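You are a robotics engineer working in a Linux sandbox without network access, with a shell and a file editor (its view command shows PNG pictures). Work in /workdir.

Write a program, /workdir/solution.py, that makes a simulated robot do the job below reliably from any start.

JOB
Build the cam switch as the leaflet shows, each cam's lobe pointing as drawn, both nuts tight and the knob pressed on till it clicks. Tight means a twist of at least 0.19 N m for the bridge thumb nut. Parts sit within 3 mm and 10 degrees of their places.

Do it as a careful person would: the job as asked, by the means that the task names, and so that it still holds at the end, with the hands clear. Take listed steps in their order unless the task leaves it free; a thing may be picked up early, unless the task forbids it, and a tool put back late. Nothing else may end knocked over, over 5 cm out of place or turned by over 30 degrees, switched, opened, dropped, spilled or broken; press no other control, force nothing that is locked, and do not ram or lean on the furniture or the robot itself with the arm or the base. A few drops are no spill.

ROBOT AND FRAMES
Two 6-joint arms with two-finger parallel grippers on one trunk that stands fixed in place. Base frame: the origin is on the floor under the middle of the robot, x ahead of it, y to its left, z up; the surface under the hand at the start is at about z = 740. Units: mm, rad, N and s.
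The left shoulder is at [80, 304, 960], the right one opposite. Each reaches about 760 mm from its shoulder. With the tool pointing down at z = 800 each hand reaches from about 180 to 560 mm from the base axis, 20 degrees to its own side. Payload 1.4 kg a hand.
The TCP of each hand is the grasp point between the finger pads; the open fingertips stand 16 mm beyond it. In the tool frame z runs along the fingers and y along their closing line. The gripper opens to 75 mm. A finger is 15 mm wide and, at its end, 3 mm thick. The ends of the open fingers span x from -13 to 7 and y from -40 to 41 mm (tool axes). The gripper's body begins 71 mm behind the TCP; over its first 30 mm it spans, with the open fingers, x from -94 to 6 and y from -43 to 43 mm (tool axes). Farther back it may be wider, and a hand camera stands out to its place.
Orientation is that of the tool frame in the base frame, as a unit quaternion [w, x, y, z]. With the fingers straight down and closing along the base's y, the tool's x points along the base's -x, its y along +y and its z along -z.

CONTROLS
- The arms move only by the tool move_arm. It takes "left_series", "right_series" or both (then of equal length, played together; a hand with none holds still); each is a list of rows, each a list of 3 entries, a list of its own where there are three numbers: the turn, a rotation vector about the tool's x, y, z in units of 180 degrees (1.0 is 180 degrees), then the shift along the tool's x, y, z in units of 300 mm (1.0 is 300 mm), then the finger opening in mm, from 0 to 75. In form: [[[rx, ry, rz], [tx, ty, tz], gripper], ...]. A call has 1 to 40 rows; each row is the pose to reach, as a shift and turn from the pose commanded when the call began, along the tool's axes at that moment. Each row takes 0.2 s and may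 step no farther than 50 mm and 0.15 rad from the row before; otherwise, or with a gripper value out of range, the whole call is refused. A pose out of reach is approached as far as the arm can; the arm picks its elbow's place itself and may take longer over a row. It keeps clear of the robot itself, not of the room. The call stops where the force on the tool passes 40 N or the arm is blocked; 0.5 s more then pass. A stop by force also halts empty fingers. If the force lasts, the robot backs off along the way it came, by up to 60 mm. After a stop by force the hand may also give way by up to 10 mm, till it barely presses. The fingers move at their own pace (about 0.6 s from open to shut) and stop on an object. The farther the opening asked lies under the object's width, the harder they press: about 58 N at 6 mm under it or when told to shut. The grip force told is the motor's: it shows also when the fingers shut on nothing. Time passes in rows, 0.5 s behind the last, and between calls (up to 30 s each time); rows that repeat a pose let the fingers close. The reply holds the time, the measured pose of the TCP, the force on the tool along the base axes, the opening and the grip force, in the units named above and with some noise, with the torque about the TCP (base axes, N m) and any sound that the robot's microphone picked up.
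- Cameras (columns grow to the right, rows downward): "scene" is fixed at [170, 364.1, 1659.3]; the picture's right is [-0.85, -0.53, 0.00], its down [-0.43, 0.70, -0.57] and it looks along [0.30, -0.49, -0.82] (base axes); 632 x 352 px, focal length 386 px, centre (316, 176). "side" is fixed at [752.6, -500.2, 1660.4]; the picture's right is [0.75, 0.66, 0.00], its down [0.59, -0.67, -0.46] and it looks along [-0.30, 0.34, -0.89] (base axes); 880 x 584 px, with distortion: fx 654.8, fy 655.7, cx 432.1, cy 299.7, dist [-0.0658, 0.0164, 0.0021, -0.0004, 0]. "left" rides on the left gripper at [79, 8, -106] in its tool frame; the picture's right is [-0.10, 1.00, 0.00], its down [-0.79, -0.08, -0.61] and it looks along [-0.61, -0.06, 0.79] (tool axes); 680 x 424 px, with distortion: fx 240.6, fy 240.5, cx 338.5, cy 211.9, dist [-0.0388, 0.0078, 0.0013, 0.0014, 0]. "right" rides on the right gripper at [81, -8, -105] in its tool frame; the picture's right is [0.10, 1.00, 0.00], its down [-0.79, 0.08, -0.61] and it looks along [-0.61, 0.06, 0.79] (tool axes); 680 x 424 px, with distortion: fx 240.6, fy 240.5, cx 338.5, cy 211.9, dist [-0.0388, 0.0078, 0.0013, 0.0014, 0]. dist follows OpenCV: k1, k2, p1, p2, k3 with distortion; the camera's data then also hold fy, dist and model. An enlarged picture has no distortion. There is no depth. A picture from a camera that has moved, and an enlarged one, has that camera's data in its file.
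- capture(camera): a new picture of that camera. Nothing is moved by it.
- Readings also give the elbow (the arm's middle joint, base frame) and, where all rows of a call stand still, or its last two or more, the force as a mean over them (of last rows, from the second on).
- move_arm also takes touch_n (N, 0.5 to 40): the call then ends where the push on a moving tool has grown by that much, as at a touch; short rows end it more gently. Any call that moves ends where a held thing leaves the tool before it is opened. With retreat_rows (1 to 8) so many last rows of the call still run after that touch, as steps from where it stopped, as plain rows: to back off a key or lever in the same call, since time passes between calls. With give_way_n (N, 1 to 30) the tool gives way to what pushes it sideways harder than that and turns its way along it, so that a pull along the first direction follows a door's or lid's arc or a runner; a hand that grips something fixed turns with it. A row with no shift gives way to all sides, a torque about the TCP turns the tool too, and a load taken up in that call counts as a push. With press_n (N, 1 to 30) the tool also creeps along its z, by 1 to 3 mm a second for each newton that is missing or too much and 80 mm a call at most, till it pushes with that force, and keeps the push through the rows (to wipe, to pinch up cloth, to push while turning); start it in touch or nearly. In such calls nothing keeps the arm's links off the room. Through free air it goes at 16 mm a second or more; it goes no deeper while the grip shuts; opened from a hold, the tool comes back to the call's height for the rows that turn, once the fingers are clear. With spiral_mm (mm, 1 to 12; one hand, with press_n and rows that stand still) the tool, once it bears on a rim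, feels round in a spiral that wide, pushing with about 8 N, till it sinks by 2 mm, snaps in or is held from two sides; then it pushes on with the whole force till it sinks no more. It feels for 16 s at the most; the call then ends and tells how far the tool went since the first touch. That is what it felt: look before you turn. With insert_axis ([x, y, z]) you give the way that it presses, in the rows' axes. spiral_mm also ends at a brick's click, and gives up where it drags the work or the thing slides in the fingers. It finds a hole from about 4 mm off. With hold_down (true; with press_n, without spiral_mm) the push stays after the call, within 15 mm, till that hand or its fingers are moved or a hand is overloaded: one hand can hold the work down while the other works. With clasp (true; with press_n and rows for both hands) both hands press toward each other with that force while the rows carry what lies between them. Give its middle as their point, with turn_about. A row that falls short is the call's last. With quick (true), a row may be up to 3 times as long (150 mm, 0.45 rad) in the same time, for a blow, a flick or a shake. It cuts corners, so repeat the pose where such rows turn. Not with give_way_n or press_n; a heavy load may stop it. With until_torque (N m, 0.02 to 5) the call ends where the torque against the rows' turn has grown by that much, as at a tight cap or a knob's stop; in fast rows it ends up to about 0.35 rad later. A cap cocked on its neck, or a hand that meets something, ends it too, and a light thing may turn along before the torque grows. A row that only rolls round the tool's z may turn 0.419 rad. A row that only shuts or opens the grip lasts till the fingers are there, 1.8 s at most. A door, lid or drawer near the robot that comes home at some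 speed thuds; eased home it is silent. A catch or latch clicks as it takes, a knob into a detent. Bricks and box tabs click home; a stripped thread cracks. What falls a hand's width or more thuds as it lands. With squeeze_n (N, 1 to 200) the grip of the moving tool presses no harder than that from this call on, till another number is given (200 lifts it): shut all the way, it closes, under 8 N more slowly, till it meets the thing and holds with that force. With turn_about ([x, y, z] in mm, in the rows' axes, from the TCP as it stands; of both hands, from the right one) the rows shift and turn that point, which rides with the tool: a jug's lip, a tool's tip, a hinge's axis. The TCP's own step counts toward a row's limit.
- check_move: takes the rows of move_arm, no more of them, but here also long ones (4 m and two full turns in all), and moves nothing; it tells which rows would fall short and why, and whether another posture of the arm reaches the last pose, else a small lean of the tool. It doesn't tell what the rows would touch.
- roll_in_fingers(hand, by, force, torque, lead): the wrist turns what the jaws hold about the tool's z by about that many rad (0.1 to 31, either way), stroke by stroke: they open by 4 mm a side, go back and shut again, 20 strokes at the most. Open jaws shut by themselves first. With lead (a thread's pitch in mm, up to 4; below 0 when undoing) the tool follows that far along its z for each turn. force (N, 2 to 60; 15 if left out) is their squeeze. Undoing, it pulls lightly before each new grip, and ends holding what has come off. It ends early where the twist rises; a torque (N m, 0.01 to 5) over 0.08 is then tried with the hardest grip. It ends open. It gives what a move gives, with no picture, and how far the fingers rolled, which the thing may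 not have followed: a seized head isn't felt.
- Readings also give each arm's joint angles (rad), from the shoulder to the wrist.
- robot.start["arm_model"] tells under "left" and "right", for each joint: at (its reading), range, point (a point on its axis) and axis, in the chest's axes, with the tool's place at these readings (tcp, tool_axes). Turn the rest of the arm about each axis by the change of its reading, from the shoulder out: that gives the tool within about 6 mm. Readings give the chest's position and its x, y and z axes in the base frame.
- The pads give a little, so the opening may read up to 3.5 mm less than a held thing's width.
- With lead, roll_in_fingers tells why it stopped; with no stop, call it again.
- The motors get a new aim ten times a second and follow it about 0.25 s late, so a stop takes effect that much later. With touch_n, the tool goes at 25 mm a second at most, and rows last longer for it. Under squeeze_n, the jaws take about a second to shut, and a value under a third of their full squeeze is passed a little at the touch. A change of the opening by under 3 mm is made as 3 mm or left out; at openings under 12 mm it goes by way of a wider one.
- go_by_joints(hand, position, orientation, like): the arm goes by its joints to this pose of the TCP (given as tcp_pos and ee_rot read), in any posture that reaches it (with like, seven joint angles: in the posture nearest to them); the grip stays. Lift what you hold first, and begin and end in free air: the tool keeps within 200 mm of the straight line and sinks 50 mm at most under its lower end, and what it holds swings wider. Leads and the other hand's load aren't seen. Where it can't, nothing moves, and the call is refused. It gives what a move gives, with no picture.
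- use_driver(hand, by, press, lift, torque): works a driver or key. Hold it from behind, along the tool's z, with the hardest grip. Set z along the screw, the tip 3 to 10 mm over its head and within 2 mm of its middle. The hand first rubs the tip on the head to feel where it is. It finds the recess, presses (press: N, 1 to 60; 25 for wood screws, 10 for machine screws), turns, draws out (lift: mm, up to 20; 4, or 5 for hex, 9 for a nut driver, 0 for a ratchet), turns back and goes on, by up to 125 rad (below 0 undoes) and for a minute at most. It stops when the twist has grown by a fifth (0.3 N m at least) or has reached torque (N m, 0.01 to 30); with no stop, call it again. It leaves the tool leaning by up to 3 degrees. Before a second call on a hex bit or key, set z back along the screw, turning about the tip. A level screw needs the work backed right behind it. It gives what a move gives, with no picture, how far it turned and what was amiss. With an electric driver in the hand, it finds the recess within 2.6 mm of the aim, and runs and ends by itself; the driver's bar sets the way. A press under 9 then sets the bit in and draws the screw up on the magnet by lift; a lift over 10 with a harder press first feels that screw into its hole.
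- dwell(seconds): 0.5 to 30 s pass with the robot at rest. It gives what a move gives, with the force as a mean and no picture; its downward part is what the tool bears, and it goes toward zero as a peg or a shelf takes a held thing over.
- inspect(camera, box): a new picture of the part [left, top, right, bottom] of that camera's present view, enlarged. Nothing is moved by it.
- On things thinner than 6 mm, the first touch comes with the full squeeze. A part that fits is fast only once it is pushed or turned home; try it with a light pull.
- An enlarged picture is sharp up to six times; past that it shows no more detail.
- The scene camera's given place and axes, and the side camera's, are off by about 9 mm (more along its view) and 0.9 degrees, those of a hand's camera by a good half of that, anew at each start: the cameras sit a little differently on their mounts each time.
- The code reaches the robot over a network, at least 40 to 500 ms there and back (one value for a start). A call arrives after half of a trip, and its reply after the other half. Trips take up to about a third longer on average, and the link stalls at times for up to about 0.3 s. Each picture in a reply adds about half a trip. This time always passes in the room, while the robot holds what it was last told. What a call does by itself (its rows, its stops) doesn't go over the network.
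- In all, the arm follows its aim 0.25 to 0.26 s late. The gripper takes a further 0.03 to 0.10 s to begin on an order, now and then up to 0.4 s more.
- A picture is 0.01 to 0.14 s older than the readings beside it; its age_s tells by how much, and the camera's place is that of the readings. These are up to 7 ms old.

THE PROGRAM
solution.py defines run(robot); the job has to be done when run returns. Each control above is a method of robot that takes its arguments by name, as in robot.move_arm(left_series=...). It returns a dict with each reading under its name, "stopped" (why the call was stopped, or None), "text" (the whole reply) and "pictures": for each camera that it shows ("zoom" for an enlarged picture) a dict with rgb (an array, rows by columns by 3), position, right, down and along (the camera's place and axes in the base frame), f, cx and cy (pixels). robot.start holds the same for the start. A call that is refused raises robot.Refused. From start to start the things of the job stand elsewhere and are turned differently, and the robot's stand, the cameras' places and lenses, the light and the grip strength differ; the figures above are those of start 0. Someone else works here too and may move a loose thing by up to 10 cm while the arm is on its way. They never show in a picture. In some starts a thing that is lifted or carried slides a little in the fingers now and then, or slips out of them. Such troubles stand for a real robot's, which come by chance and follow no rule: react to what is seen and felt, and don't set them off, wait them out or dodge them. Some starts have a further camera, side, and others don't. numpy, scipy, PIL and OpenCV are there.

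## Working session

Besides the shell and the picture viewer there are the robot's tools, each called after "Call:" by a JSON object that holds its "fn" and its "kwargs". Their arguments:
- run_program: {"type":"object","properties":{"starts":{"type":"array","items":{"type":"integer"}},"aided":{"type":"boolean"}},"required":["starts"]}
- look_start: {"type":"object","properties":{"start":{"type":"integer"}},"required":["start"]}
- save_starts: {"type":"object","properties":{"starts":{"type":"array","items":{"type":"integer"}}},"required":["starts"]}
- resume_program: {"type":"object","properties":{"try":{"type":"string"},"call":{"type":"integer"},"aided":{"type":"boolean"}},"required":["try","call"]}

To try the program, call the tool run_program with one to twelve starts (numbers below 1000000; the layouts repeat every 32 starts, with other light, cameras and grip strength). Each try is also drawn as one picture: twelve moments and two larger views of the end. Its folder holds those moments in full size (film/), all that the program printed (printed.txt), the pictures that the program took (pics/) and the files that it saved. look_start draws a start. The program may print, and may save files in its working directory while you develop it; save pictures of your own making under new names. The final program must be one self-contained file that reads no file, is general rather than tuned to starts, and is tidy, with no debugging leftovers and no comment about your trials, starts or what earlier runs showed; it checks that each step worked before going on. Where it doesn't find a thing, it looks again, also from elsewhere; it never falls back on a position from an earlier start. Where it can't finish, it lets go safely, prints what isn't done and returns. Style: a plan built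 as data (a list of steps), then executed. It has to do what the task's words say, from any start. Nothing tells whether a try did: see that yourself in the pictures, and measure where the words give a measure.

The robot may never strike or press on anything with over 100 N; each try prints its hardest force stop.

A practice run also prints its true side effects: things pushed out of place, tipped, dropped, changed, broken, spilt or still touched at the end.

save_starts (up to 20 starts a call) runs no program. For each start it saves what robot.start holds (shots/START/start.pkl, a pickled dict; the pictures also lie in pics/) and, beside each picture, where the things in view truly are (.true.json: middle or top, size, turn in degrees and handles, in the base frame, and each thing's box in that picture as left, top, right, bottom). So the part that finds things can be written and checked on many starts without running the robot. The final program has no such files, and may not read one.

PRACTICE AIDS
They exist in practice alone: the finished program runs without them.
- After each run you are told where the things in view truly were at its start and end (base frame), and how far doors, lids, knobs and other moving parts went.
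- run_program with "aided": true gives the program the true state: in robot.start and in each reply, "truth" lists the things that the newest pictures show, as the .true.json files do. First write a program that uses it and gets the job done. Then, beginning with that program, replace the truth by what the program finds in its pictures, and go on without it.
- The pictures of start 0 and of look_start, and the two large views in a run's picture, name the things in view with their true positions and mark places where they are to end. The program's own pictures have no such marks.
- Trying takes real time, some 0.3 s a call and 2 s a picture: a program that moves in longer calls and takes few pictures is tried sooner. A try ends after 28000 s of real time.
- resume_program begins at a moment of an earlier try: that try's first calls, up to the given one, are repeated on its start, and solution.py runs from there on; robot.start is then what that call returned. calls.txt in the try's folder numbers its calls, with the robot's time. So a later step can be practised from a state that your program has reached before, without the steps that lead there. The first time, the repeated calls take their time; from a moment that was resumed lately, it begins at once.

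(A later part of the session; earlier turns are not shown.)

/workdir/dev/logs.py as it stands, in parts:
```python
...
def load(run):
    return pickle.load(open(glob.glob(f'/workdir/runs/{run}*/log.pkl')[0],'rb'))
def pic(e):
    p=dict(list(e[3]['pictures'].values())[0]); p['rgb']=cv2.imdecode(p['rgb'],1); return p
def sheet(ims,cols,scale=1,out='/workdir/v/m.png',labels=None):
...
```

```bash
cd /workdir; ls; ls dev runs; wc -l dev/*.py
```

```text
dev
pics
runs
shots
solution.py
start0
v
dev:
a1.py
a2.py
a3.py
a4.py
a5.py
a6.py
ba.py
base0.pkl
base1.pkl
ex_base.py
kin.py
leaf.py
logs.py
mbase.py
mont.py
truth.py
vis.py

runs:
003_start0
004_start0
005_start0
005_start11
005_start4
005_start6
006_start0
007_start0
008_start9
009_start9
010_start9
011_start3
012_start14
012_start3
012_start4
   23 dev/a1.py
    6 dev/a2.py
   26 dev/a3.py
   26 dev/a4.py
   31 dev/a5.py
   21 dev/a6.py
   20 dev/ba.py
  108 dev/ex_base.py
   58 dev/kin.py
   18 dev/leaf.py
   14 dev/logs.py
   16 dev/mbase.py
   13 dev/mont.py
   11 dev/truth.py
  108 dev/vis.py
  499 total
```

```bash
cd /workdir; cat dev/kin.py dev/ex_base.py
```

```text
import numpy as np, pickle
from scipy.spatial.transform import Rotation as Rot
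def rotv(v):
    a=np.sqrt(v@v)
    if a<1e-12: return np.eye(3)
    k=v/a; K=np.array([[0,-k[2],k[1]],[k[2],0,-k[0]],[-k[1],k[0],0]])
    return np.eye(3)+np.sin(a)*K+(1-np.cos(a))*K@K
def logR(R):
    w=np.array([R[2,1]-R[1,2],R[0,2]-R[2,0],R[1,0]-R[0,1]])/2; s=np.sqrt(w@w); c=(np.trace(R)-1)/2
    if s<1e-7: return w if c>0 else Rot.from_matrix(R).as_rotvec()
    return w*np.arctan2(s,c)/s
IDX=[0,1,3,4,5,6]
class Kin:
    def __init__(s,start,side):
        m=start['arm_model'][side]; C=np.array(start['chest axes']).T; c=np.array(start['chest position'])
        s.at=np.array(m['at'])[IDX]; s.rng=np.array(m['range'])[IDX]
        s.pt=np.array(m['point'])[IDX]@C.T+c; s.ax=np.array(m['axis'])[IDX]@C.T; s.ax/=np.linalg.norm(s.ax,axis=1)[:,None]
        s.p0=C@np.array(m['tcp'])+c; s.R0=Rot.from_matrix(C@np.array(m['tool_axes']).T).as_matrix()
    def fk(s,q,jac=False):
        R=np.eye(3); t=np.zeros(3); A=[];P=[]
        for i in range(6):
            A.append(R@s.ax[i]); P.append(R@s.pt[i]+t)
            Q=rotv(s.ax[i]*(q[i]-s.at[i])); t=t+R@(s.pt[i]-Q@s.pt[i]); R=R@Q
        p=R@s.p0+t; Rt=R@s.R0
        if not jac: return p,Rt
        A=np.array(A);P=np.array(P)
        return p,Rt,np.vstack([np.cross(A,p-P).T,A.T])
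    def ik(s,p,R,q=None,it=60):
        q=s.at.copy() if q is None else np.array(q,float)
        W=np.array([1,1,1,200,200,200.])
        for _ in range(it):
            pp,RR,J=s.fk(q,True); e=np.r_[p-pp,logR(R@RR.T)]*W
            if e@e<1e-4: break
            J=J*W[:,None]; d=np.linalg.solve(J.T@J+np.eye(6)*(10+0.05*e@e),J.T@e)
            q=q+d; q[2]=max(q[2],0.03)
        return q,np.sqrt(e@e)
    def margin(s,q): return np.minimum(q-s.rng[:,0],s.rng[:,1]-q)
DOWN=np.diag([-1.,1,-1])
def Rz(a): return rotv(np.array([0,0,np.radians(a)]))
def Ry(a): return rotv(np.array([0,np.radians(a),0]))
def Rx(a): return rotv(np.array([np.radians(a),0,0]))
if __name__=='__main__':
    np.set_printoptions(precision=2,suppress=True,linewidth=200)
    for n in range(0,32,4):
        st=pickle.load(open(f'/workdir/shots/{n}/start.pkl','rb'))
        K=Kin(st,'left'); print(n,st['chest position'],K.pt[0],K.pt[1],K.fk(np.array([0,0,1.57,1.57,1.57,0]))[0],st['left_tcp_pos'],st['right_tcp_pos'])
    K=Kin(pickle.load(open(f'/workdir/shots/0/start.pkl','rb')),'left')
    for z in (750,830,860):
        print('z',z,'min tilt; rows r, cols yaw rel. radial')
        for r in range(250,760,40):
            row=[]
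            for yaw in (0,20,40,60,80,100,115):
                best='-'
                for tilt in range(0,75,3):
                    q,e=K.ik(np.array([60+r,300,z]),Rz(yaw)@Ry(-tilt)@DOWN,[0,0.8,1.2,0.8,1.57,np.radians(yaw)*1.0],40)
                    if e<0.5 and K.margin(q).min()>0.04 and q[2]>0.35: best=tilt;break
                row.append(best)
            print(r,row)
import numpy as np, pickle
from scipy.spatial.transform import Rotation as Rot
def rotv(v):
    a=np.sqrt(v@v)
    if a<1e-12: return np.eye(3)
    k=v/a; K=np.array([[0,-k[2],k[1]],[k[2],0,-k[0]],[-k[1],k[0],0]])
    return np.eye(3)+np.sin(a)*K+(1-np.cos(a))*K@K
def logR(R):
    w=np.array([R[2,1]-R[1,2],R[0,2]-R[2,0],R[1,0]-R[0,1]])/2; s=np.sqrt(w@w); c=(np.trace(R)-1)/2
    if s<1e-7: return w if c>0 else Rot.from_matrix(R).as_rotvec()
    return w*np.arctan2(s,c)/s
IDX=[0,1,3,4,5,6]
class Kin:
    def __init__(s,start,side):
        m=start['arm_model'][side]; C=np.array(start['chest axes']).T; c=np.array(start['chest position'])
        s.at=np.array(m['at'])[IDX]; s.rng=np.array(m['range'])[IDX]
        s.pt=np.array(m['point'])[IDX]@C.T+c; s.ax=np.array(m['axis'])[IDX]@C.T; s.ax/=np.linalg.norm(s.ax,axis=1)[:,None]
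        s.p0=C@np.array(m['tcp'])+c; s.R0=Rot.from_matrix(C@np.array(m['tool_axes']).T).as_matrix()
    def fk(s,q,jac=False):
        R=np.eye(3); t=np.zeros(3); A=[];P=[]
        for i in range(6):
            A.append(R@s.ax[i]); P.append(R@s.pt[i]+t)
            Q=rotv(s.ax[i]*(q[i]-s.at[i])); t=t+R@(s.pt[i]-Q@s.pt[i]); R=R@Q
        p=R@s.p0+t; Rt=R@s.R0
        if not jac: return p,Rt
        A=np.array(A);P=np.array(P)
        return p,Rt,np.vstack([np.cross(A,p-P).T,A.T])
    def ik(s,p,R,q=None,it=60):
        q=s.at.copy() if q is None else np.array(q,float)
        W=np.array([1,1,1,200,200,200.])
        for _ in range(it):
            pp,RR,J=s.fk(q,True); e=np.r_[p-pp,logR(R@RR.T)]*W
            if e@e<1e-4: break
            J=J*W[:,None]; d=np.linalg.solve(J.T@J+np.eye(6)*(10+0.05*e@e),J.T@e)
            q=q+d; q[2]=max(q[2],0.03)
        return q,np.sqrt(e@e)
    def margin(s,q): return np.minimum(q-s.rng[:,0],s.rng[:,1]-q)
DOWN=np.diag([-1.,1,-1])
def Rz(a): return rotv(np.array([0,0,np.radians(a)]))
def Ry(a): return rotv(np.array([0,np.radians(a),0]))
def Rx(a): return rotv(np.array([np.radians(a),0,0]))

import cv2, time
np.set_printoptions(precision=2,suppress=True,linewidth=200)
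def q2R(q): return Rot.from_quat([q[1],q[2],q[3],q[0]]).as_matrix()
def R2q(R):
    q=Rot.from_matrix(R).as_quat(); return [q[3],q[0],q[1],q[2]]
KEYS=('clock','left_','right_','chest ')
def extra(r): return [l for l in r['text'].split('\n') if not l.startswith(KEYS) and 'allow a turn' not in l]
class Arm:
    def __init__(s,robot,side):
        s.r=robot; s.side=side; s.last=robot.start; s.K=Kin(robot.start,side)
        s.p,s.R=s.meas(); s.g=75; s.q=s.qm(); s.verbose=True
    def qm(s): return np.array(s.last[s.side+'_joint angles'])[IDX]
    def meas(s): return np.array(s.last[s.side+'_tcp_pos'],float), q2R(s.last[s.side+'_ee_rot'])
    def ok(s,p,R):
        q,e=s.K.ik(np.array(p,float),R,s.q); return e<0.5 and s.K.margin(q).min()>0.03 and q[2]>0.25
    def send(s,poses,g=None,hold=0,**kw):
        g=s.g if g is None else g
        rows=[[list(logR(s.R.T@R)/np.pi),list(s.R.T@(p-s.p)/300),g] for p,R in poses]
        rows+=[rows[-1]]*hold
        s.last=s.r.move_arm(**{s.side+'_series':rows},**kw)
        s.p,s.R=poses[-1]; s.g=g; pm,Rm=s.meas(); s.q,_=s.K.ik(s.p,s.R,s.qm())
        if s.verbose: print(s.side[0],'t',s.last['clock'],'cmd',s.p,'err',pm-s.p,'rerr',np.degrees(logR(Rm@s.R.T)),'qerr',np.degrees(s.qm()-s.q),'F',s.last[s.side+'_force'],'w',s.last[s.side+'_gripper_width'],extra(s.last) or '')
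        if 'now the measured' in s.last['text']: s.p,s.R=pm,Rm
        return s.last
    def go(s,p,R=None,g=None,step=40,rstep=0.13,**kw):
        R=s.R if R is None else R; p=np.array(p,float)
        if not s.ok(p,R): print('UNREACHABLE',p); return
        rv=logR(s.R.T@R); n=int(max(1,np.ceil(np.linalg.norm(p-s.p)/step),np.ceil(np.linalg.norm(rv)/rstep)))
        return s.send([(s.p+(p-s.p)*k/n,s.R@rotv(rv*k/n)) for k in range(1,n+1)],g,**kw)
    def goj(s,p,R=None,g=None,**kw):
        R=s.R if R is None else R; p=np.array(p,float)
        if not s.ok(p,R): print('UNREACHABLE',p); return
        q1,_=s.K.ik(p,R,s.q); q0,_=s.K.ik(s.p,s.R,s.q)
        for n in range(1,41):
            P=[s.K.fk(q0+(q1-q0)*k/n) for k in range(n+1)]
            if all(np.linalg.norm(a[0]-b[0])<44 and np.linalg.norm(logR(a[1].T@b[1]))<0.135 for a,b in zip(P,P[1:])): break
        return s.send(P[1:-1]+[(p,R)],g,**kw)
def proj(c,P):
    d=np.array(P,float)-c['position']; x=d@c['right']/(d@c['along']); y=d@c['down']/(d@c['along'])
    if 'dist' in c:
        k1,k2,p1,p2,_=c['dist']; r2=x*x+y*y; f=1+k1*r2+k2*r2*r2
        x,y=x*f+2*p1*x*y+p2*(r2+2*x*x), y*f+p1*(r2+2*y*y)+2*p2*x*y
    return np.array([c['cx']+c['f']*x,c['cy']+c.get('fy',c['f'])*y])
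def zoom_at(robot,side,P,z=6,c=None):
    c=c or robot.capture(camera=side)['pictures'][side]
    u,v=proj(c,P); w,h=680/z/2,424/z/2
    u=np.clip(u,w,680-w); v=np.clip(v,h,424-h)
    return robot.inspect(camera=side,box=[u-w,v-h,u+w,v+h])['pictures']['zoom']
CAM={'right':np.array([81,-8,-105.]),'left':np.array([79,8,-106.])}
def view(A,P,pitch,dist,yaw=0,off=18):
    R=Rz(yaw)@Ry(pitch)@DOWN
    d=R@np.array([-np.sin(np.radians(off)),0,np.cos(np.radians(off))])
    p=np.array(P,float)-d*dist-R@CAM[A.side]
    if np.linalg.norm(p-A.p)>60: A.goj(p+[0,0,40],R)
    A.go(p,R,hold=2)
import pickle
class Rec:
    def __init__(s,robot): s.r=robot; s.start=robot.start; s.Refused=robot.Refused; s.log=[]; s.tag=''
    def __getattr__(s,n):
        def f(**kw):
            r=getattr(s.r,n)(**kw); d=dict(r)
            d['pictures']={c:{k:(cv2.imencode('.png',v)[1] if k=='rgb' else v) for k,v in p.items()} for c,p in r.get('pictures',{}).items()}
            s.log.append((s.tag,n,kw,d)); return r
        return f
    def note(s,**kw): s.log.append((s.tag,'note',kw,{}))
    def save(s): pickle.dump((s.start,s.log),open('log.pkl','wb'))
```

```bash
cd /workdir; cat dev/vis.py dev/mbase.py dev/ba.py dev/logs.py
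```

```text
import numpy as np, cv2
from kin import rotv, logR
def T_(R=None,p=(0,0,0)):
    T=np.eye(4); T[:3,3]=p
    if R is not None: T[:3,:3]=R
    return T
def inv(T): return T_(T[:3,:3].T,-T[:3,:3].T@T[:3,3])
def app(T,P): return np.asarray(P,float)@T[:3,:3].T+T[:3,3]
class View:
    def __init__(s,p):
        U,_,V=np.linalg.svd(np.array([p['right'],p['down'],p['along']]).T)
        s.T=T_(U@V,p['position']); s.f=p['f']; s.c=np.array([p['cx'],p['cy']])-0.5
        s.rgb=p['rgb']; s.h,s.w=s.rgb.shape[:2]
        s.img=cv2.GaussianBlur(s.rgb.astype(np.float32),(0,0),0.8)
    def pix(s,X): return X[...,:2]/np.maximum(X[...,2:],1e-3)*s.f+s.c
def ring(r,n,c=(0,0),a0=0): 
    a=a0+np.arange(n)*2*np.pi/n; return np.c_[c[0]+r*np.cos(a),c[1]+r*np.sin(a)]
def rect(w,d,c=(0,0)): return np.array([[-1,-1],[1,-1],[1,1],[-1,1]])*[w/2,d/2]+c
class Model:
    def __init__(s,step=2.0): s.step=step; s.P=[]; s.D=[]; s.W=[]; s.cones=[]; s.planes=[]; s.first=[]; s.n=0
    def line(s,a,b,w=1,n=None):
        a=np.array(a,float);b=np.array(b,float); L=np.linalg.norm(b-a); n=n or max(2,int(round(L/s.step)))
        s.P.append(a+np.outer((np.arange(n)+0.5)/n*0.9+0.05,b-a)); s.D.append(np.tile((b-a)/L,(n,1))); s.W.append(np.full(n,w))
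    def circle(s,c,z,r,w=1,n=16,span=(0,360)):
        a=np.radians(span[0]+(np.arange(n)+0.5)/n*(span[1]-span[0]))
        s.P.append(np.c_[c[0]+r*np.cos(a),c[1]+r*np.sin(a),np.full(n,z)]); s.D.append(np.c_[-np.sin(a),np.cos(a),0*a]); s.W.append(np.full(n,w))
    def solid(s,lo,z0,z1,hi=None):
        hi=lo if hi is None else hi
        A=np.c_[lo,np.full(len(lo),z0)];B=np.c_[hi,np.full(len(lo),z1)]
        N=np.cross(np.roll(A,-1,0)-A,B-A); N/=np.linalg.norm(N,axis=1)[:,None]
        pl=np.vstack([np.c_[N,(N*A).sum(1)],[0,0,1,z1],[0,0,-1,-z0]])
        s.first.append(s.n); s.n+=len(pl); s.planes.append(pl); return A,B
    def prism(s,lo,z0,z1,hi=None,top=1,side=1,foot=1,n=(None,None)):
        A,B=s.solid(lo,z0,z1,hi)
        for i in range(len(A)):
            if top: s.line(B[i-1],B[i],top,n[0])
            if foot: s.line(A[i-1],A[i],foot,n[0])
            if side: s.line(A[i],B[i],side,n[1])
    def cone(s,c,z0,r0,z1,r1,w=1,n=4):
        s.solid(ring(r0,16,c),z0,z1,ring(r1,16,c))
        if w: s.cones.append((c[0],c[1],z0,r0,z1,r1,w,n))
    def done(s):
        s.P=np.vstack(s.P);s.D=np.vstack(s.D);s.W=np.concatenate(s.W);s.planes=np.vstack(s.planes); return s
    def hides(s,eye,P,grow=-0.15):
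        N=s.planes[:,:3]; a=N@eye-s.planes[:,3]-grow; b=(P-eye)@N.T
        t=-a/np.where(np.abs(b)<1e-9,1e-9,b)
        t0=np.maximum.reduceat(np.where(b<=-1e-9,t,0),s.first,axis=1); t1=np.minimum.reduceat(np.where(b>-1e-9,t,1),s.first,axis=1)
        return ((t0<t1)&(t0<1)&(t1>0)).any(1)
    def edges(s,eye):
        P=[s.P];D=[s.D];W=[s.W]
        for x,y,z0,r0,z1,r1,w,n in s.cones:
            e=eye[:2]-[x,y]; d=np.hypot(*e); a0=np.arctan2(e[1],e[0])
            k=(r0+(r1-r0)*(eye[2]-z0)/(z1-z0))/max(d,1e-6); ww=w if abs(k)<1 else 0
            for a in a0+np.array([-1,1])*np.arccos(np.clip(k,-1,1)):
                u=np.array([np.cos(a),np.sin(a)]); A=np.r_[[x,y]+r0*u,z0];B=np.r_[[x,y]+r1*u,z1]
                P.append(A+np.outer((np.arange(n)+0.5)/n,B-A)); D.append(np.tile((B-A)/np.linalg.norm(B-A),(n,1))); W.append(np.full(n,ww))
        return np.vstack(P),np.vstack(D),np.concatenate(W)
def visible(model,T,view,others=()):
    M=inv(view.T)@T; eye=inv(M)[:3,3]; P,D,W=model.edges(eye)
    X=app(M,P); u=view.pix(X)
    ok=(W>0)&(X[:,2]>20)&(u[:,0]>3)&(u[:,0]<view.w-4)&(u[:,1]>3)&(u[:,1]<view.h-4)
    i=np.flatnonzero(ok); i=i[~model.hides(eye,P[i])]
    for m,To,grow in others:
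        O=inv(To); i=i[~m.hides(app(O,view.T[:3,3]),app(O@T,P[i]),grow)]
    t=view.pix(X[i]+0.1*D[i]@M[:3,:3].T)-u[i]; L=np.linalg.norm(t,axis=1)
    k=L>0.012*view.f/X[i,2]; i=i[k]; t=t[k]/L[k,None]
    return i,P[i],W[i],u[i],np.c_[-t[:,1],t[:,0]]
def peaks(view,u,n,R,K=3):
    k=np.arange(-R-2,R+3,dtype=np.float32); t=np.c_[n[:,1],-n[:,0]]; prof=0
    for o in (-1.5,0,1.5):
        g=(u[:,None]+o*t[:,None]+k[None,:,None]*n[:,None]).astype(np.float32)
        prof=prof+cv2.remap(view.img,g[...,0],g[...,1],cv2.INTER_LINEAR,borderMode=cv2.BORDER_REPLICATE)/3
    G=np.sqrt(((prof[:,2:]-prof[:,:-2])**2).mean(2))/2
    a,b,c=G[:,:-2],G[:,1:-1],G[:,2:]
    S=np.where((b>a)&(b>=c),b,0); pos=k[2:-2]+0.5*(a-c)/np.minimum(a-2*b+c,-1e-6)*(S>0)
    j=np.argsort(-S,axis=1)[:,:K]; r=np.arange(len(u))[:,None]
    return pos[r,j],S[r,j]
def fit(model,T,views,ranges=(12,6,3),others=(),prior=None,keep=None):
    T=T.copy()
    for R in ranges:
        data=[]
        for v in views:
            i,P,W,u,n=visible(model,T,v,others)
            if len(i)<3: continue
            pos,S=peaks(v,u,n,R); Q=S**2/(S**2+1.5**2)*(S/(S.max(1,keepdims=True)+1e-6))**0.5
            data.append((v,i,P,W,n,(u*n).sum(1)[:,None]+pos,Q))
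        if not data: return T,0,0
        for sig in np.maximum(R*np.array([0.6,0.4,0.28,0.2,0.2]),0.6):
            H=np.zeros((6,6));g=np.zeros(6);got=0;tot=0;out=[]
            for v,i,P,W,n,tg,Q in data:
                M=inv(v.T)@T; X=app(M,P); r=tg-(v.pix(X)*n).sum(1)[:,None]
                w=Q/(1+(r/sig)**2)**2; j=w.argmax(1); a=np.arange(len(j)); r=r[a,j]; w=w[a,j]*W
                dX=np.c_[n,-(n*X[:,:2]).sum(1)/X[:,2]]*(v.f/X[:,2:])@M[:3,:3]
                J=np.c_[dX,np.cross(P,dX)]
                H+=J.T@(J*w[:,None]); g+=J.T@(w*r); got+=(W*Q[a,j]*np.exp(-r**2/2)).sum(); tot+=W.sum()
                out.append((v,i,n,tg[a,j],w,r))
            H/=sig**2;g/=sig**2
            if prior is not None:
                T0,A=prior; E=inv(T)@T0; H+=A; g+=A@np.r_[E[:3,3],logR(E[:3,:3])]
            d=np.linalg.solve(H+np.diag([0.02]*3+[30]*3),g); T=T@T_(rotv(d[3:]),d[:3])
    if keep is not None: keep[:]=out
    return T,got/tot,tot
def draw(view,items,bgr=True):
    im=np.ascontiguousarray(view.rgb[...,::-1])
    for it in items:
        m,T=it[:2]; i,P,W,u,n=visible(m,T,view,it[2] if len(it)>2 else ())
        for p in u: cv2.circle(im,tuple(np.round(p*16).astype(int)),12,(0,255,0),-1,cv2.LINE_AA,4)
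    return im
from vis import *
BP=dict(hexa=3.14159,bevy=1.1,h=11.85,bev=1.1,sx=62,sy=32,sr=4,sz=12.55,sr2=1.9,stx=56,hexr=6.03,shz=75,thr=2.9,tipz=95,tipr=2,tipc=1.2,shx=13,sq=10.03,sqz=71,tapz=74.9,tapw=5.9,shr=2.98,shtop=94,shtr=2,shc=1.5,p1x=-22.15,p2x=-11.85,py=11.1,pr=1.35,pz=73.5,pc=1.3,pr2=0.45,lw=68.8,lz0=3.1,lz1=9.3)
def base_model(d):
    g=type('g',(),d); m=Model(4)
    m.prism(rect(144-g.bev,84-g.bevy),0,g.h,top=0.3,side=0.1,foot=0.1,n=(20,2))
    for x in(-1,1):
        for y in(-1,1): m.circle((x*g.sx,y*g.sy),g.sz,g.sr,1.5,16); m.circle((x*g.sx,y*g.sy),g.sz,g.sr2,0.7,10)
        c=(x*g.stx,0); m.prism(ring(g.hexr,6,c,g.hexa/6),g.h,g.shz,side=0.6,foot=0.3,n=(2,12))
        m.cone(c,g.shz,g.thr,g.tipz-g.tipc,g.thr,0.7,6); m.cone(c,g.tipz-g.tipc,g.thr,g.tipz,g.tipr,0); m.circle(c,g.tipz,g.tipr,1,12); m.circle(c,g.shz,g.thr,0.3,8)
    c=(g.shx,0); m.prism(rect(g.sq,g.sq,c),g.h,g.sqz,side=0.6,foot=0.3,n=(3,12)); m.prism(rect(g.sq,g.sq,c),g.sqz,g.tapz,rect(g.tapw,g.tapw,c),foot=0,top=0.5,n=(2,2))
    m.cone(c,g.tapz,g.shr,g.shtop-g.shc,g.shr,1,6); m.cone(c,g.shtop-g.shc,g.shr,g.shtop,g.shtr,0); m.circle(c,g.shtop,g.shtr,1,12)
    for c in((g.p1x,-g.py),(g.p2x,g.py)):
        m.cone(c,g.h,g.pr,g.pz-g.pc,g.pr,1,14); m.cone(c,g.pz-g.pc,g.pr,g.pz,g.pr2,0.5,1); m.circle(c,g.pz,g.pr2,0.4,6); m.circle(c,g.h,g.pr,0.3,6)
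    for z in (g.lz0,g.lz1): m.line((-g.lw/2,-42.1,z),(g.lw/2,-42.1,z),0.5,10)
    for x in (-1,1): m.line((x*g.lw/2,-42.1,g.lz0),(x*g.lw/2,-42.1,g.lz1),1,3)
    return m.done()
from vis import *
def bundle(build,d,free,groups,Ts,rounds=((8,4),(4,3),(3,2),(2,),(2,)),others=None,verbose=True):
    d=dict(d); Ts=list(Ts)
    for rg in rounds:
        m=build(d); ms=[build({**d,k:d[k]+0.02}) for k in free]
        H=np.zeros((len(free),)*2); g=np.zeros(len(free)); sc=[]; rs=[]
        for a,vs in enumerate(groups):
            keep=[]; Ts[a],s,_=fit(m,Ts[a],vs,rg,keep=keep,others=others[a] if others else ()); sc.append(s); JJ=[];ww=[];rr=[]
            for v,i,n,tg,w,r in keep:
                M=inv(v.T)@Ts[a]; eye=inv(M)[:3,3]; P=m.edges(eye)[0][i]; X=app(M,P); u0=(v.pix(X)*n).sum(1)
                dX=np.c_[n,-(n*X[:,:2]).sum(1)/X[:,2]]*(v.f/X[:,2:])@M[:3,:3]
                Jd=np.array([((v.pix(app(M,k.edges(eye)[0][i]))*n).sum(1)-u0)/0.02 for k in ms]).T
                r=tg-u0; JJ.append(np.c_[dX,np.cross(P,dX),Jd]); ww.append(w); rr.append(r)
            if not JJ: continue
            J=np.vstack(JJ);w=np.concatenate(ww);r=np.concatenate(rr); A=J.T@(J*w[:,None]); b=J.T@(w*r); rs.append(np.sqrt((w*r*r).sum()/w.sum()))
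            S=np.linalg.solve(A[:6,:6]+1e-3*np.eye(6),np.c_[A[:6,6:],b[:6]]); H+=A[6:,6:]-A[6:,:6]@S[:,:-1]; g+=b[6:]-A[6:,:6]@S[:,-1]
        x=np.linalg.solve(H+np.eye(len(free))*2,g)
        for k,e in zip(free,x): d[k]=round(d[k]+1.3*e,3)
        if verbose: print('score',np.round(np.mean(sc),3),'rms',np.round(np.mean(rs),3))
    return d,Ts,sc
import pickle,cv2,numpy as np,glob
np.set_printoptions(precision=2,suppress=True,linewidth=200)
def load(run):
    return pickle.load(open(glob.glob(f'/workdir/runs/{run}*/log.pkl')[0],'rb'))
def pic(e):
    p=dict(list(e[3]['pictures'].values())[0]); p['rgb']=cv2.imdecode(p['rgb'],1); return p
def sheet(ims,cols,scale=1,out='/workdir/v/m.png',labels=None):
    ims=[cv2.resize(i,None,fx=scale,fy=scale,interpolation=cv2.INTER_AREA if scale<1 else cv2.INTER_CUBIC) for i in ims]
    w=max(i.shape[1] for i in ims);h=max(i.shape[0] for i in ims)
    M=np.zeros((h*((len(ims)+cols-1)//cols),w*cols,3),np.uint8)
    for k,i in enumerate(ims):
        i=i.copy(); cv2.putText(i,str(labels[k] if labels else k),(3,14),0,0.5,(255,0,255),1)
        M[(k//cols)*h:(k//cols)*h+i.shape[0],(k%cols)*w:(k%cols)*w+i.shape[1]]=i
    cv2.imwrite(out,M)
```

```bash
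cd /workdir; sed -n '109,200p' solution.py; python3 - <<'E'
import sys; sys.path.insert(0,'dev')
from logs import *
for r in ('012_start3','012_start4','012_start14'):
    st,log=load(r)
    print(r,[(i,e[2]['t']['name']) for i,e in enumerate(log) if e[1]=='note' and 't' in e[2]])
st,log=load('012_start3')
for i,e in enumerate(log[:70]): print(i,e[0],e[1],list(e[2].keys()))
E
```

```text
def run(robot):
    robot=Rec(robot); t=time.time()
    try: main(robot)
    finally: robot.save(); print('real',t%10000,time.time()-t,len(robot.log))
def main(robot):
    A=Arm(robot,'right'); B=Arm(robot,'left'); A.verbose=B.verbose=False
    TT={}
    for H,sg in ((A,-1),(B,1)):
        H.goj([400,280*sg,960],Ry(-18)@DOWN,g=75,hold=1)
        robot.tag='survey'
        c=robot.capture(camera=H.side)
        for t in c['truth']: TT[(t['name'],tuple(t['centre']))]=t
        for b in ([0,0,340,212],[170,0,510,212],[340,0,680,212]): robot.inspect(camera=H.side,box=b)
        robot.tag='finger'
        H.goj([380,280*sg,900],DOWN,g=75,hold=1)
        robot.inspect(camera=H.side,box=[240,125,440,250])
        H.go(H.p,g=0,hold=3); robot.inspect(camera=H.side,box=[240,125,440,250]);  H.go(H.p,g=75,hold=3)
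    b=np.array([t for t in TT.values() if t['name']=='cam switch base'][0]['centre'])
    for H,sg in ((A,1),(B,-1)):
        robot.tag='views'
        for (yaw,tilt,dz,back) in [(0,25,110,0),(50,25,110,20),(95,25,110,50),(40,50,90,20),(-25,35,120,40),(30,8,130,90)]:
            R=Rz(sg*yaw)@Ry(-tilt)@DOWN
            for extra_ in (0,30,60,90,120):
                p=b+[0,0,dz]-(back+extra_)*np.array([0.8,0.6*sg,0])
                if H.ok(p,R): break
            else: continue
            H.goj(p,R,hold=1)
            c=robot.capture(camera=H.side)['pictures'][H.side]
            zoom_at(robot,H.side,b+[0,0,-10],2.2,c)
        for t in TT.values():
            if (t['name'][-3:] in('cam','dge'))!=(H is A) or t['name'].endswith('base'): continue
            P=np.array(t['centre']); robot.tag='part'
            if t['name'].endswith('barrier') and P[1]%104>52: continue
            az=np.degrees(np.arctan2(P[1]+300*sg,P[0]-60))
            for tilt in (5,12,20,28,36,44):
                R=Rz(az)@Ry(-tilt)@DOWN; p=P+[0,0,45]
                if H.ok(p,R): break
            H.goj([*p[:2],880],R) if H.ok([*p[:2],880],R) else H.goj([*(p[:2]-[40,0]),880],R)
            H.go(p,R,hold=1); robot.note(t=t)
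            c=robot.capture(camera=H.side)['pictures'][H.side]
            zoom_at(robot,H.side,P,2.2 if t['name'].endswith('dge') else 4,c)
            H.go(p+[-40,0,70])
        H.goj([330,-300*sg,950],DOWN)
012_start3 [(40, 'red cam'), (46, 'yellow cam'), (52, 'blue cam'), (58, 'white cam'), (64, 'switch bridge'), (89, 'lever switch'), (95, 'fibre barrier'), (101, 'lever switch'), (107, 'lever switch'), (113, 'fibre barrier'), (119, 'lever switch'), (125, 'bridge thumb nut'), (131, 'bridge thumb nut')]
012_start4 [(40, 'red cam'), (46, 'yellow cam'), (52, 'blue cam'), (58, 'white cam'), (64, 'switch bridge'), (89, 'lever switch'), (95, 'fibre barrier'), (101, 'lever switch'), (107, 'lever switch'), (113, 'fibre barrier'), (119, 'lever switch'), (125, 'bridge thumb nut'), (131, 'bridge thumb nut')]
012_start14 [(40, 'red cam'), (46, 'yellow cam'), (52, 'blue cam'), (58, 'white cam'), (64, 'switch bridge'), (89, 'lever switch'), (95, 'fibre barrier'), (101, 'lever switch'), (107, 'lever switch'), (113, 'fibre barrier'), (119, 'lever switch'), (125, 'bridge thumb nut'), (131, 'bridge thumb nut')]
0  move_arm ['right_series']
1 survey capture ['camera']
2 survey inspect ['camera', 'box']
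3 survey inspect ['camera', 'box']
4 survey inspect ['camera', 'box']
5 finger move_arm ['right_series']
6 finger inspect ['camera', 'box']
7 finger move_arm ['right_series']
8 finger inspect ['camera', 'box']
9 finger move_arm ['right_series']
10 finger move_arm ['left_series']
11 survey capture ['camera']
12 survey inspect ['camera', 'box']
13 survey inspect ['camera', 'box']
14 survey inspect ['camera', 'box']
15 finger move_arm ['left_series']
16 finger inspect ['camera', 'box']
17 finger move_arm ['left_series']
18 finger inspect ['camera', 'box']
19 finger move_arm ['left_series']
20 views move_arm ['right_series']
21 views capture ['camera']
22 views inspect ['camera', 'box']
23 views move_arm ['right_series']
24 views capture ['camera']
25 views inspect ['camera', 'box']
26 views move_arm ['right_series']
27 views capture ['camera']
28 views inspect ['camera', 'box']
29 views move_arm ['right_series']
30 views capture ['camera']
31 views inspect ['camera', 'box']
32 views move_arm ['right_series']
33 views capture ['camera']
34 views inspect ['camera', 'box']
35 views move_arm ['right_series']
36 views capture ['camera']
37 views inspect ['camera', 'box']
38 part move_arm ['right_series']
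39 part move_arm ['right_series']
40 part note ['t']
41 part capture ['camera']
42 part inspect ['camera', 'box']
43 part move_arm ['right_series']
44 part move_arm ['right_series']
45 part move_arm ['right_series']
46 part note ['t']
47 part capture ['camera']
48 part inspect ['camera', 'box']
49 part move_arm ['right_series']
50 part move_arm ['right_series']
51 part move_arm ['right_series']
52 part note ['t']
53 part capture ['camera']
54 part inspect ['camera', 'box']
55 part move_arm ['right_series']
56 part move_arm ['right_series']
57 part move_arm ['right_series']
58 part note ['t']
59 part capture ['camera']
60 part inspect ['camera', 'box']
61 part move_arm ['right_series']
62 part move_arm ['right_series']
63 part move_arm ['right_series']
64 part note ['t']
65 part capture ['camera']
66 part inspect ['camera', 'box']
67 part move_arm ['right_series']
68 part move_arm ['right_series']
69 views move_arm ['left_series']
```

```bash
cd /workdir; python3 - <<'E'
import sys; sys.path.insert(0,'dev')
from logs import *
ims=[];lab=[]
for r in ('012_start3','012_start4','012_start14'):
    st,log=load(r)
    for i in (89,101,107,119):
        ims.append(pic(log[i+2])['rgb'][...,::-1]); lab.append(r+' '+str(i))
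sheet(ims,3,0.8,labels=lab)
st,log=load('012_start3')
sheet([pic(log[i])['rgb'][...,::-1] for i in (1,11,2,12,3,13,4,14)],2,1,out='v/m2.png')
E
```

```text
(no output)
```

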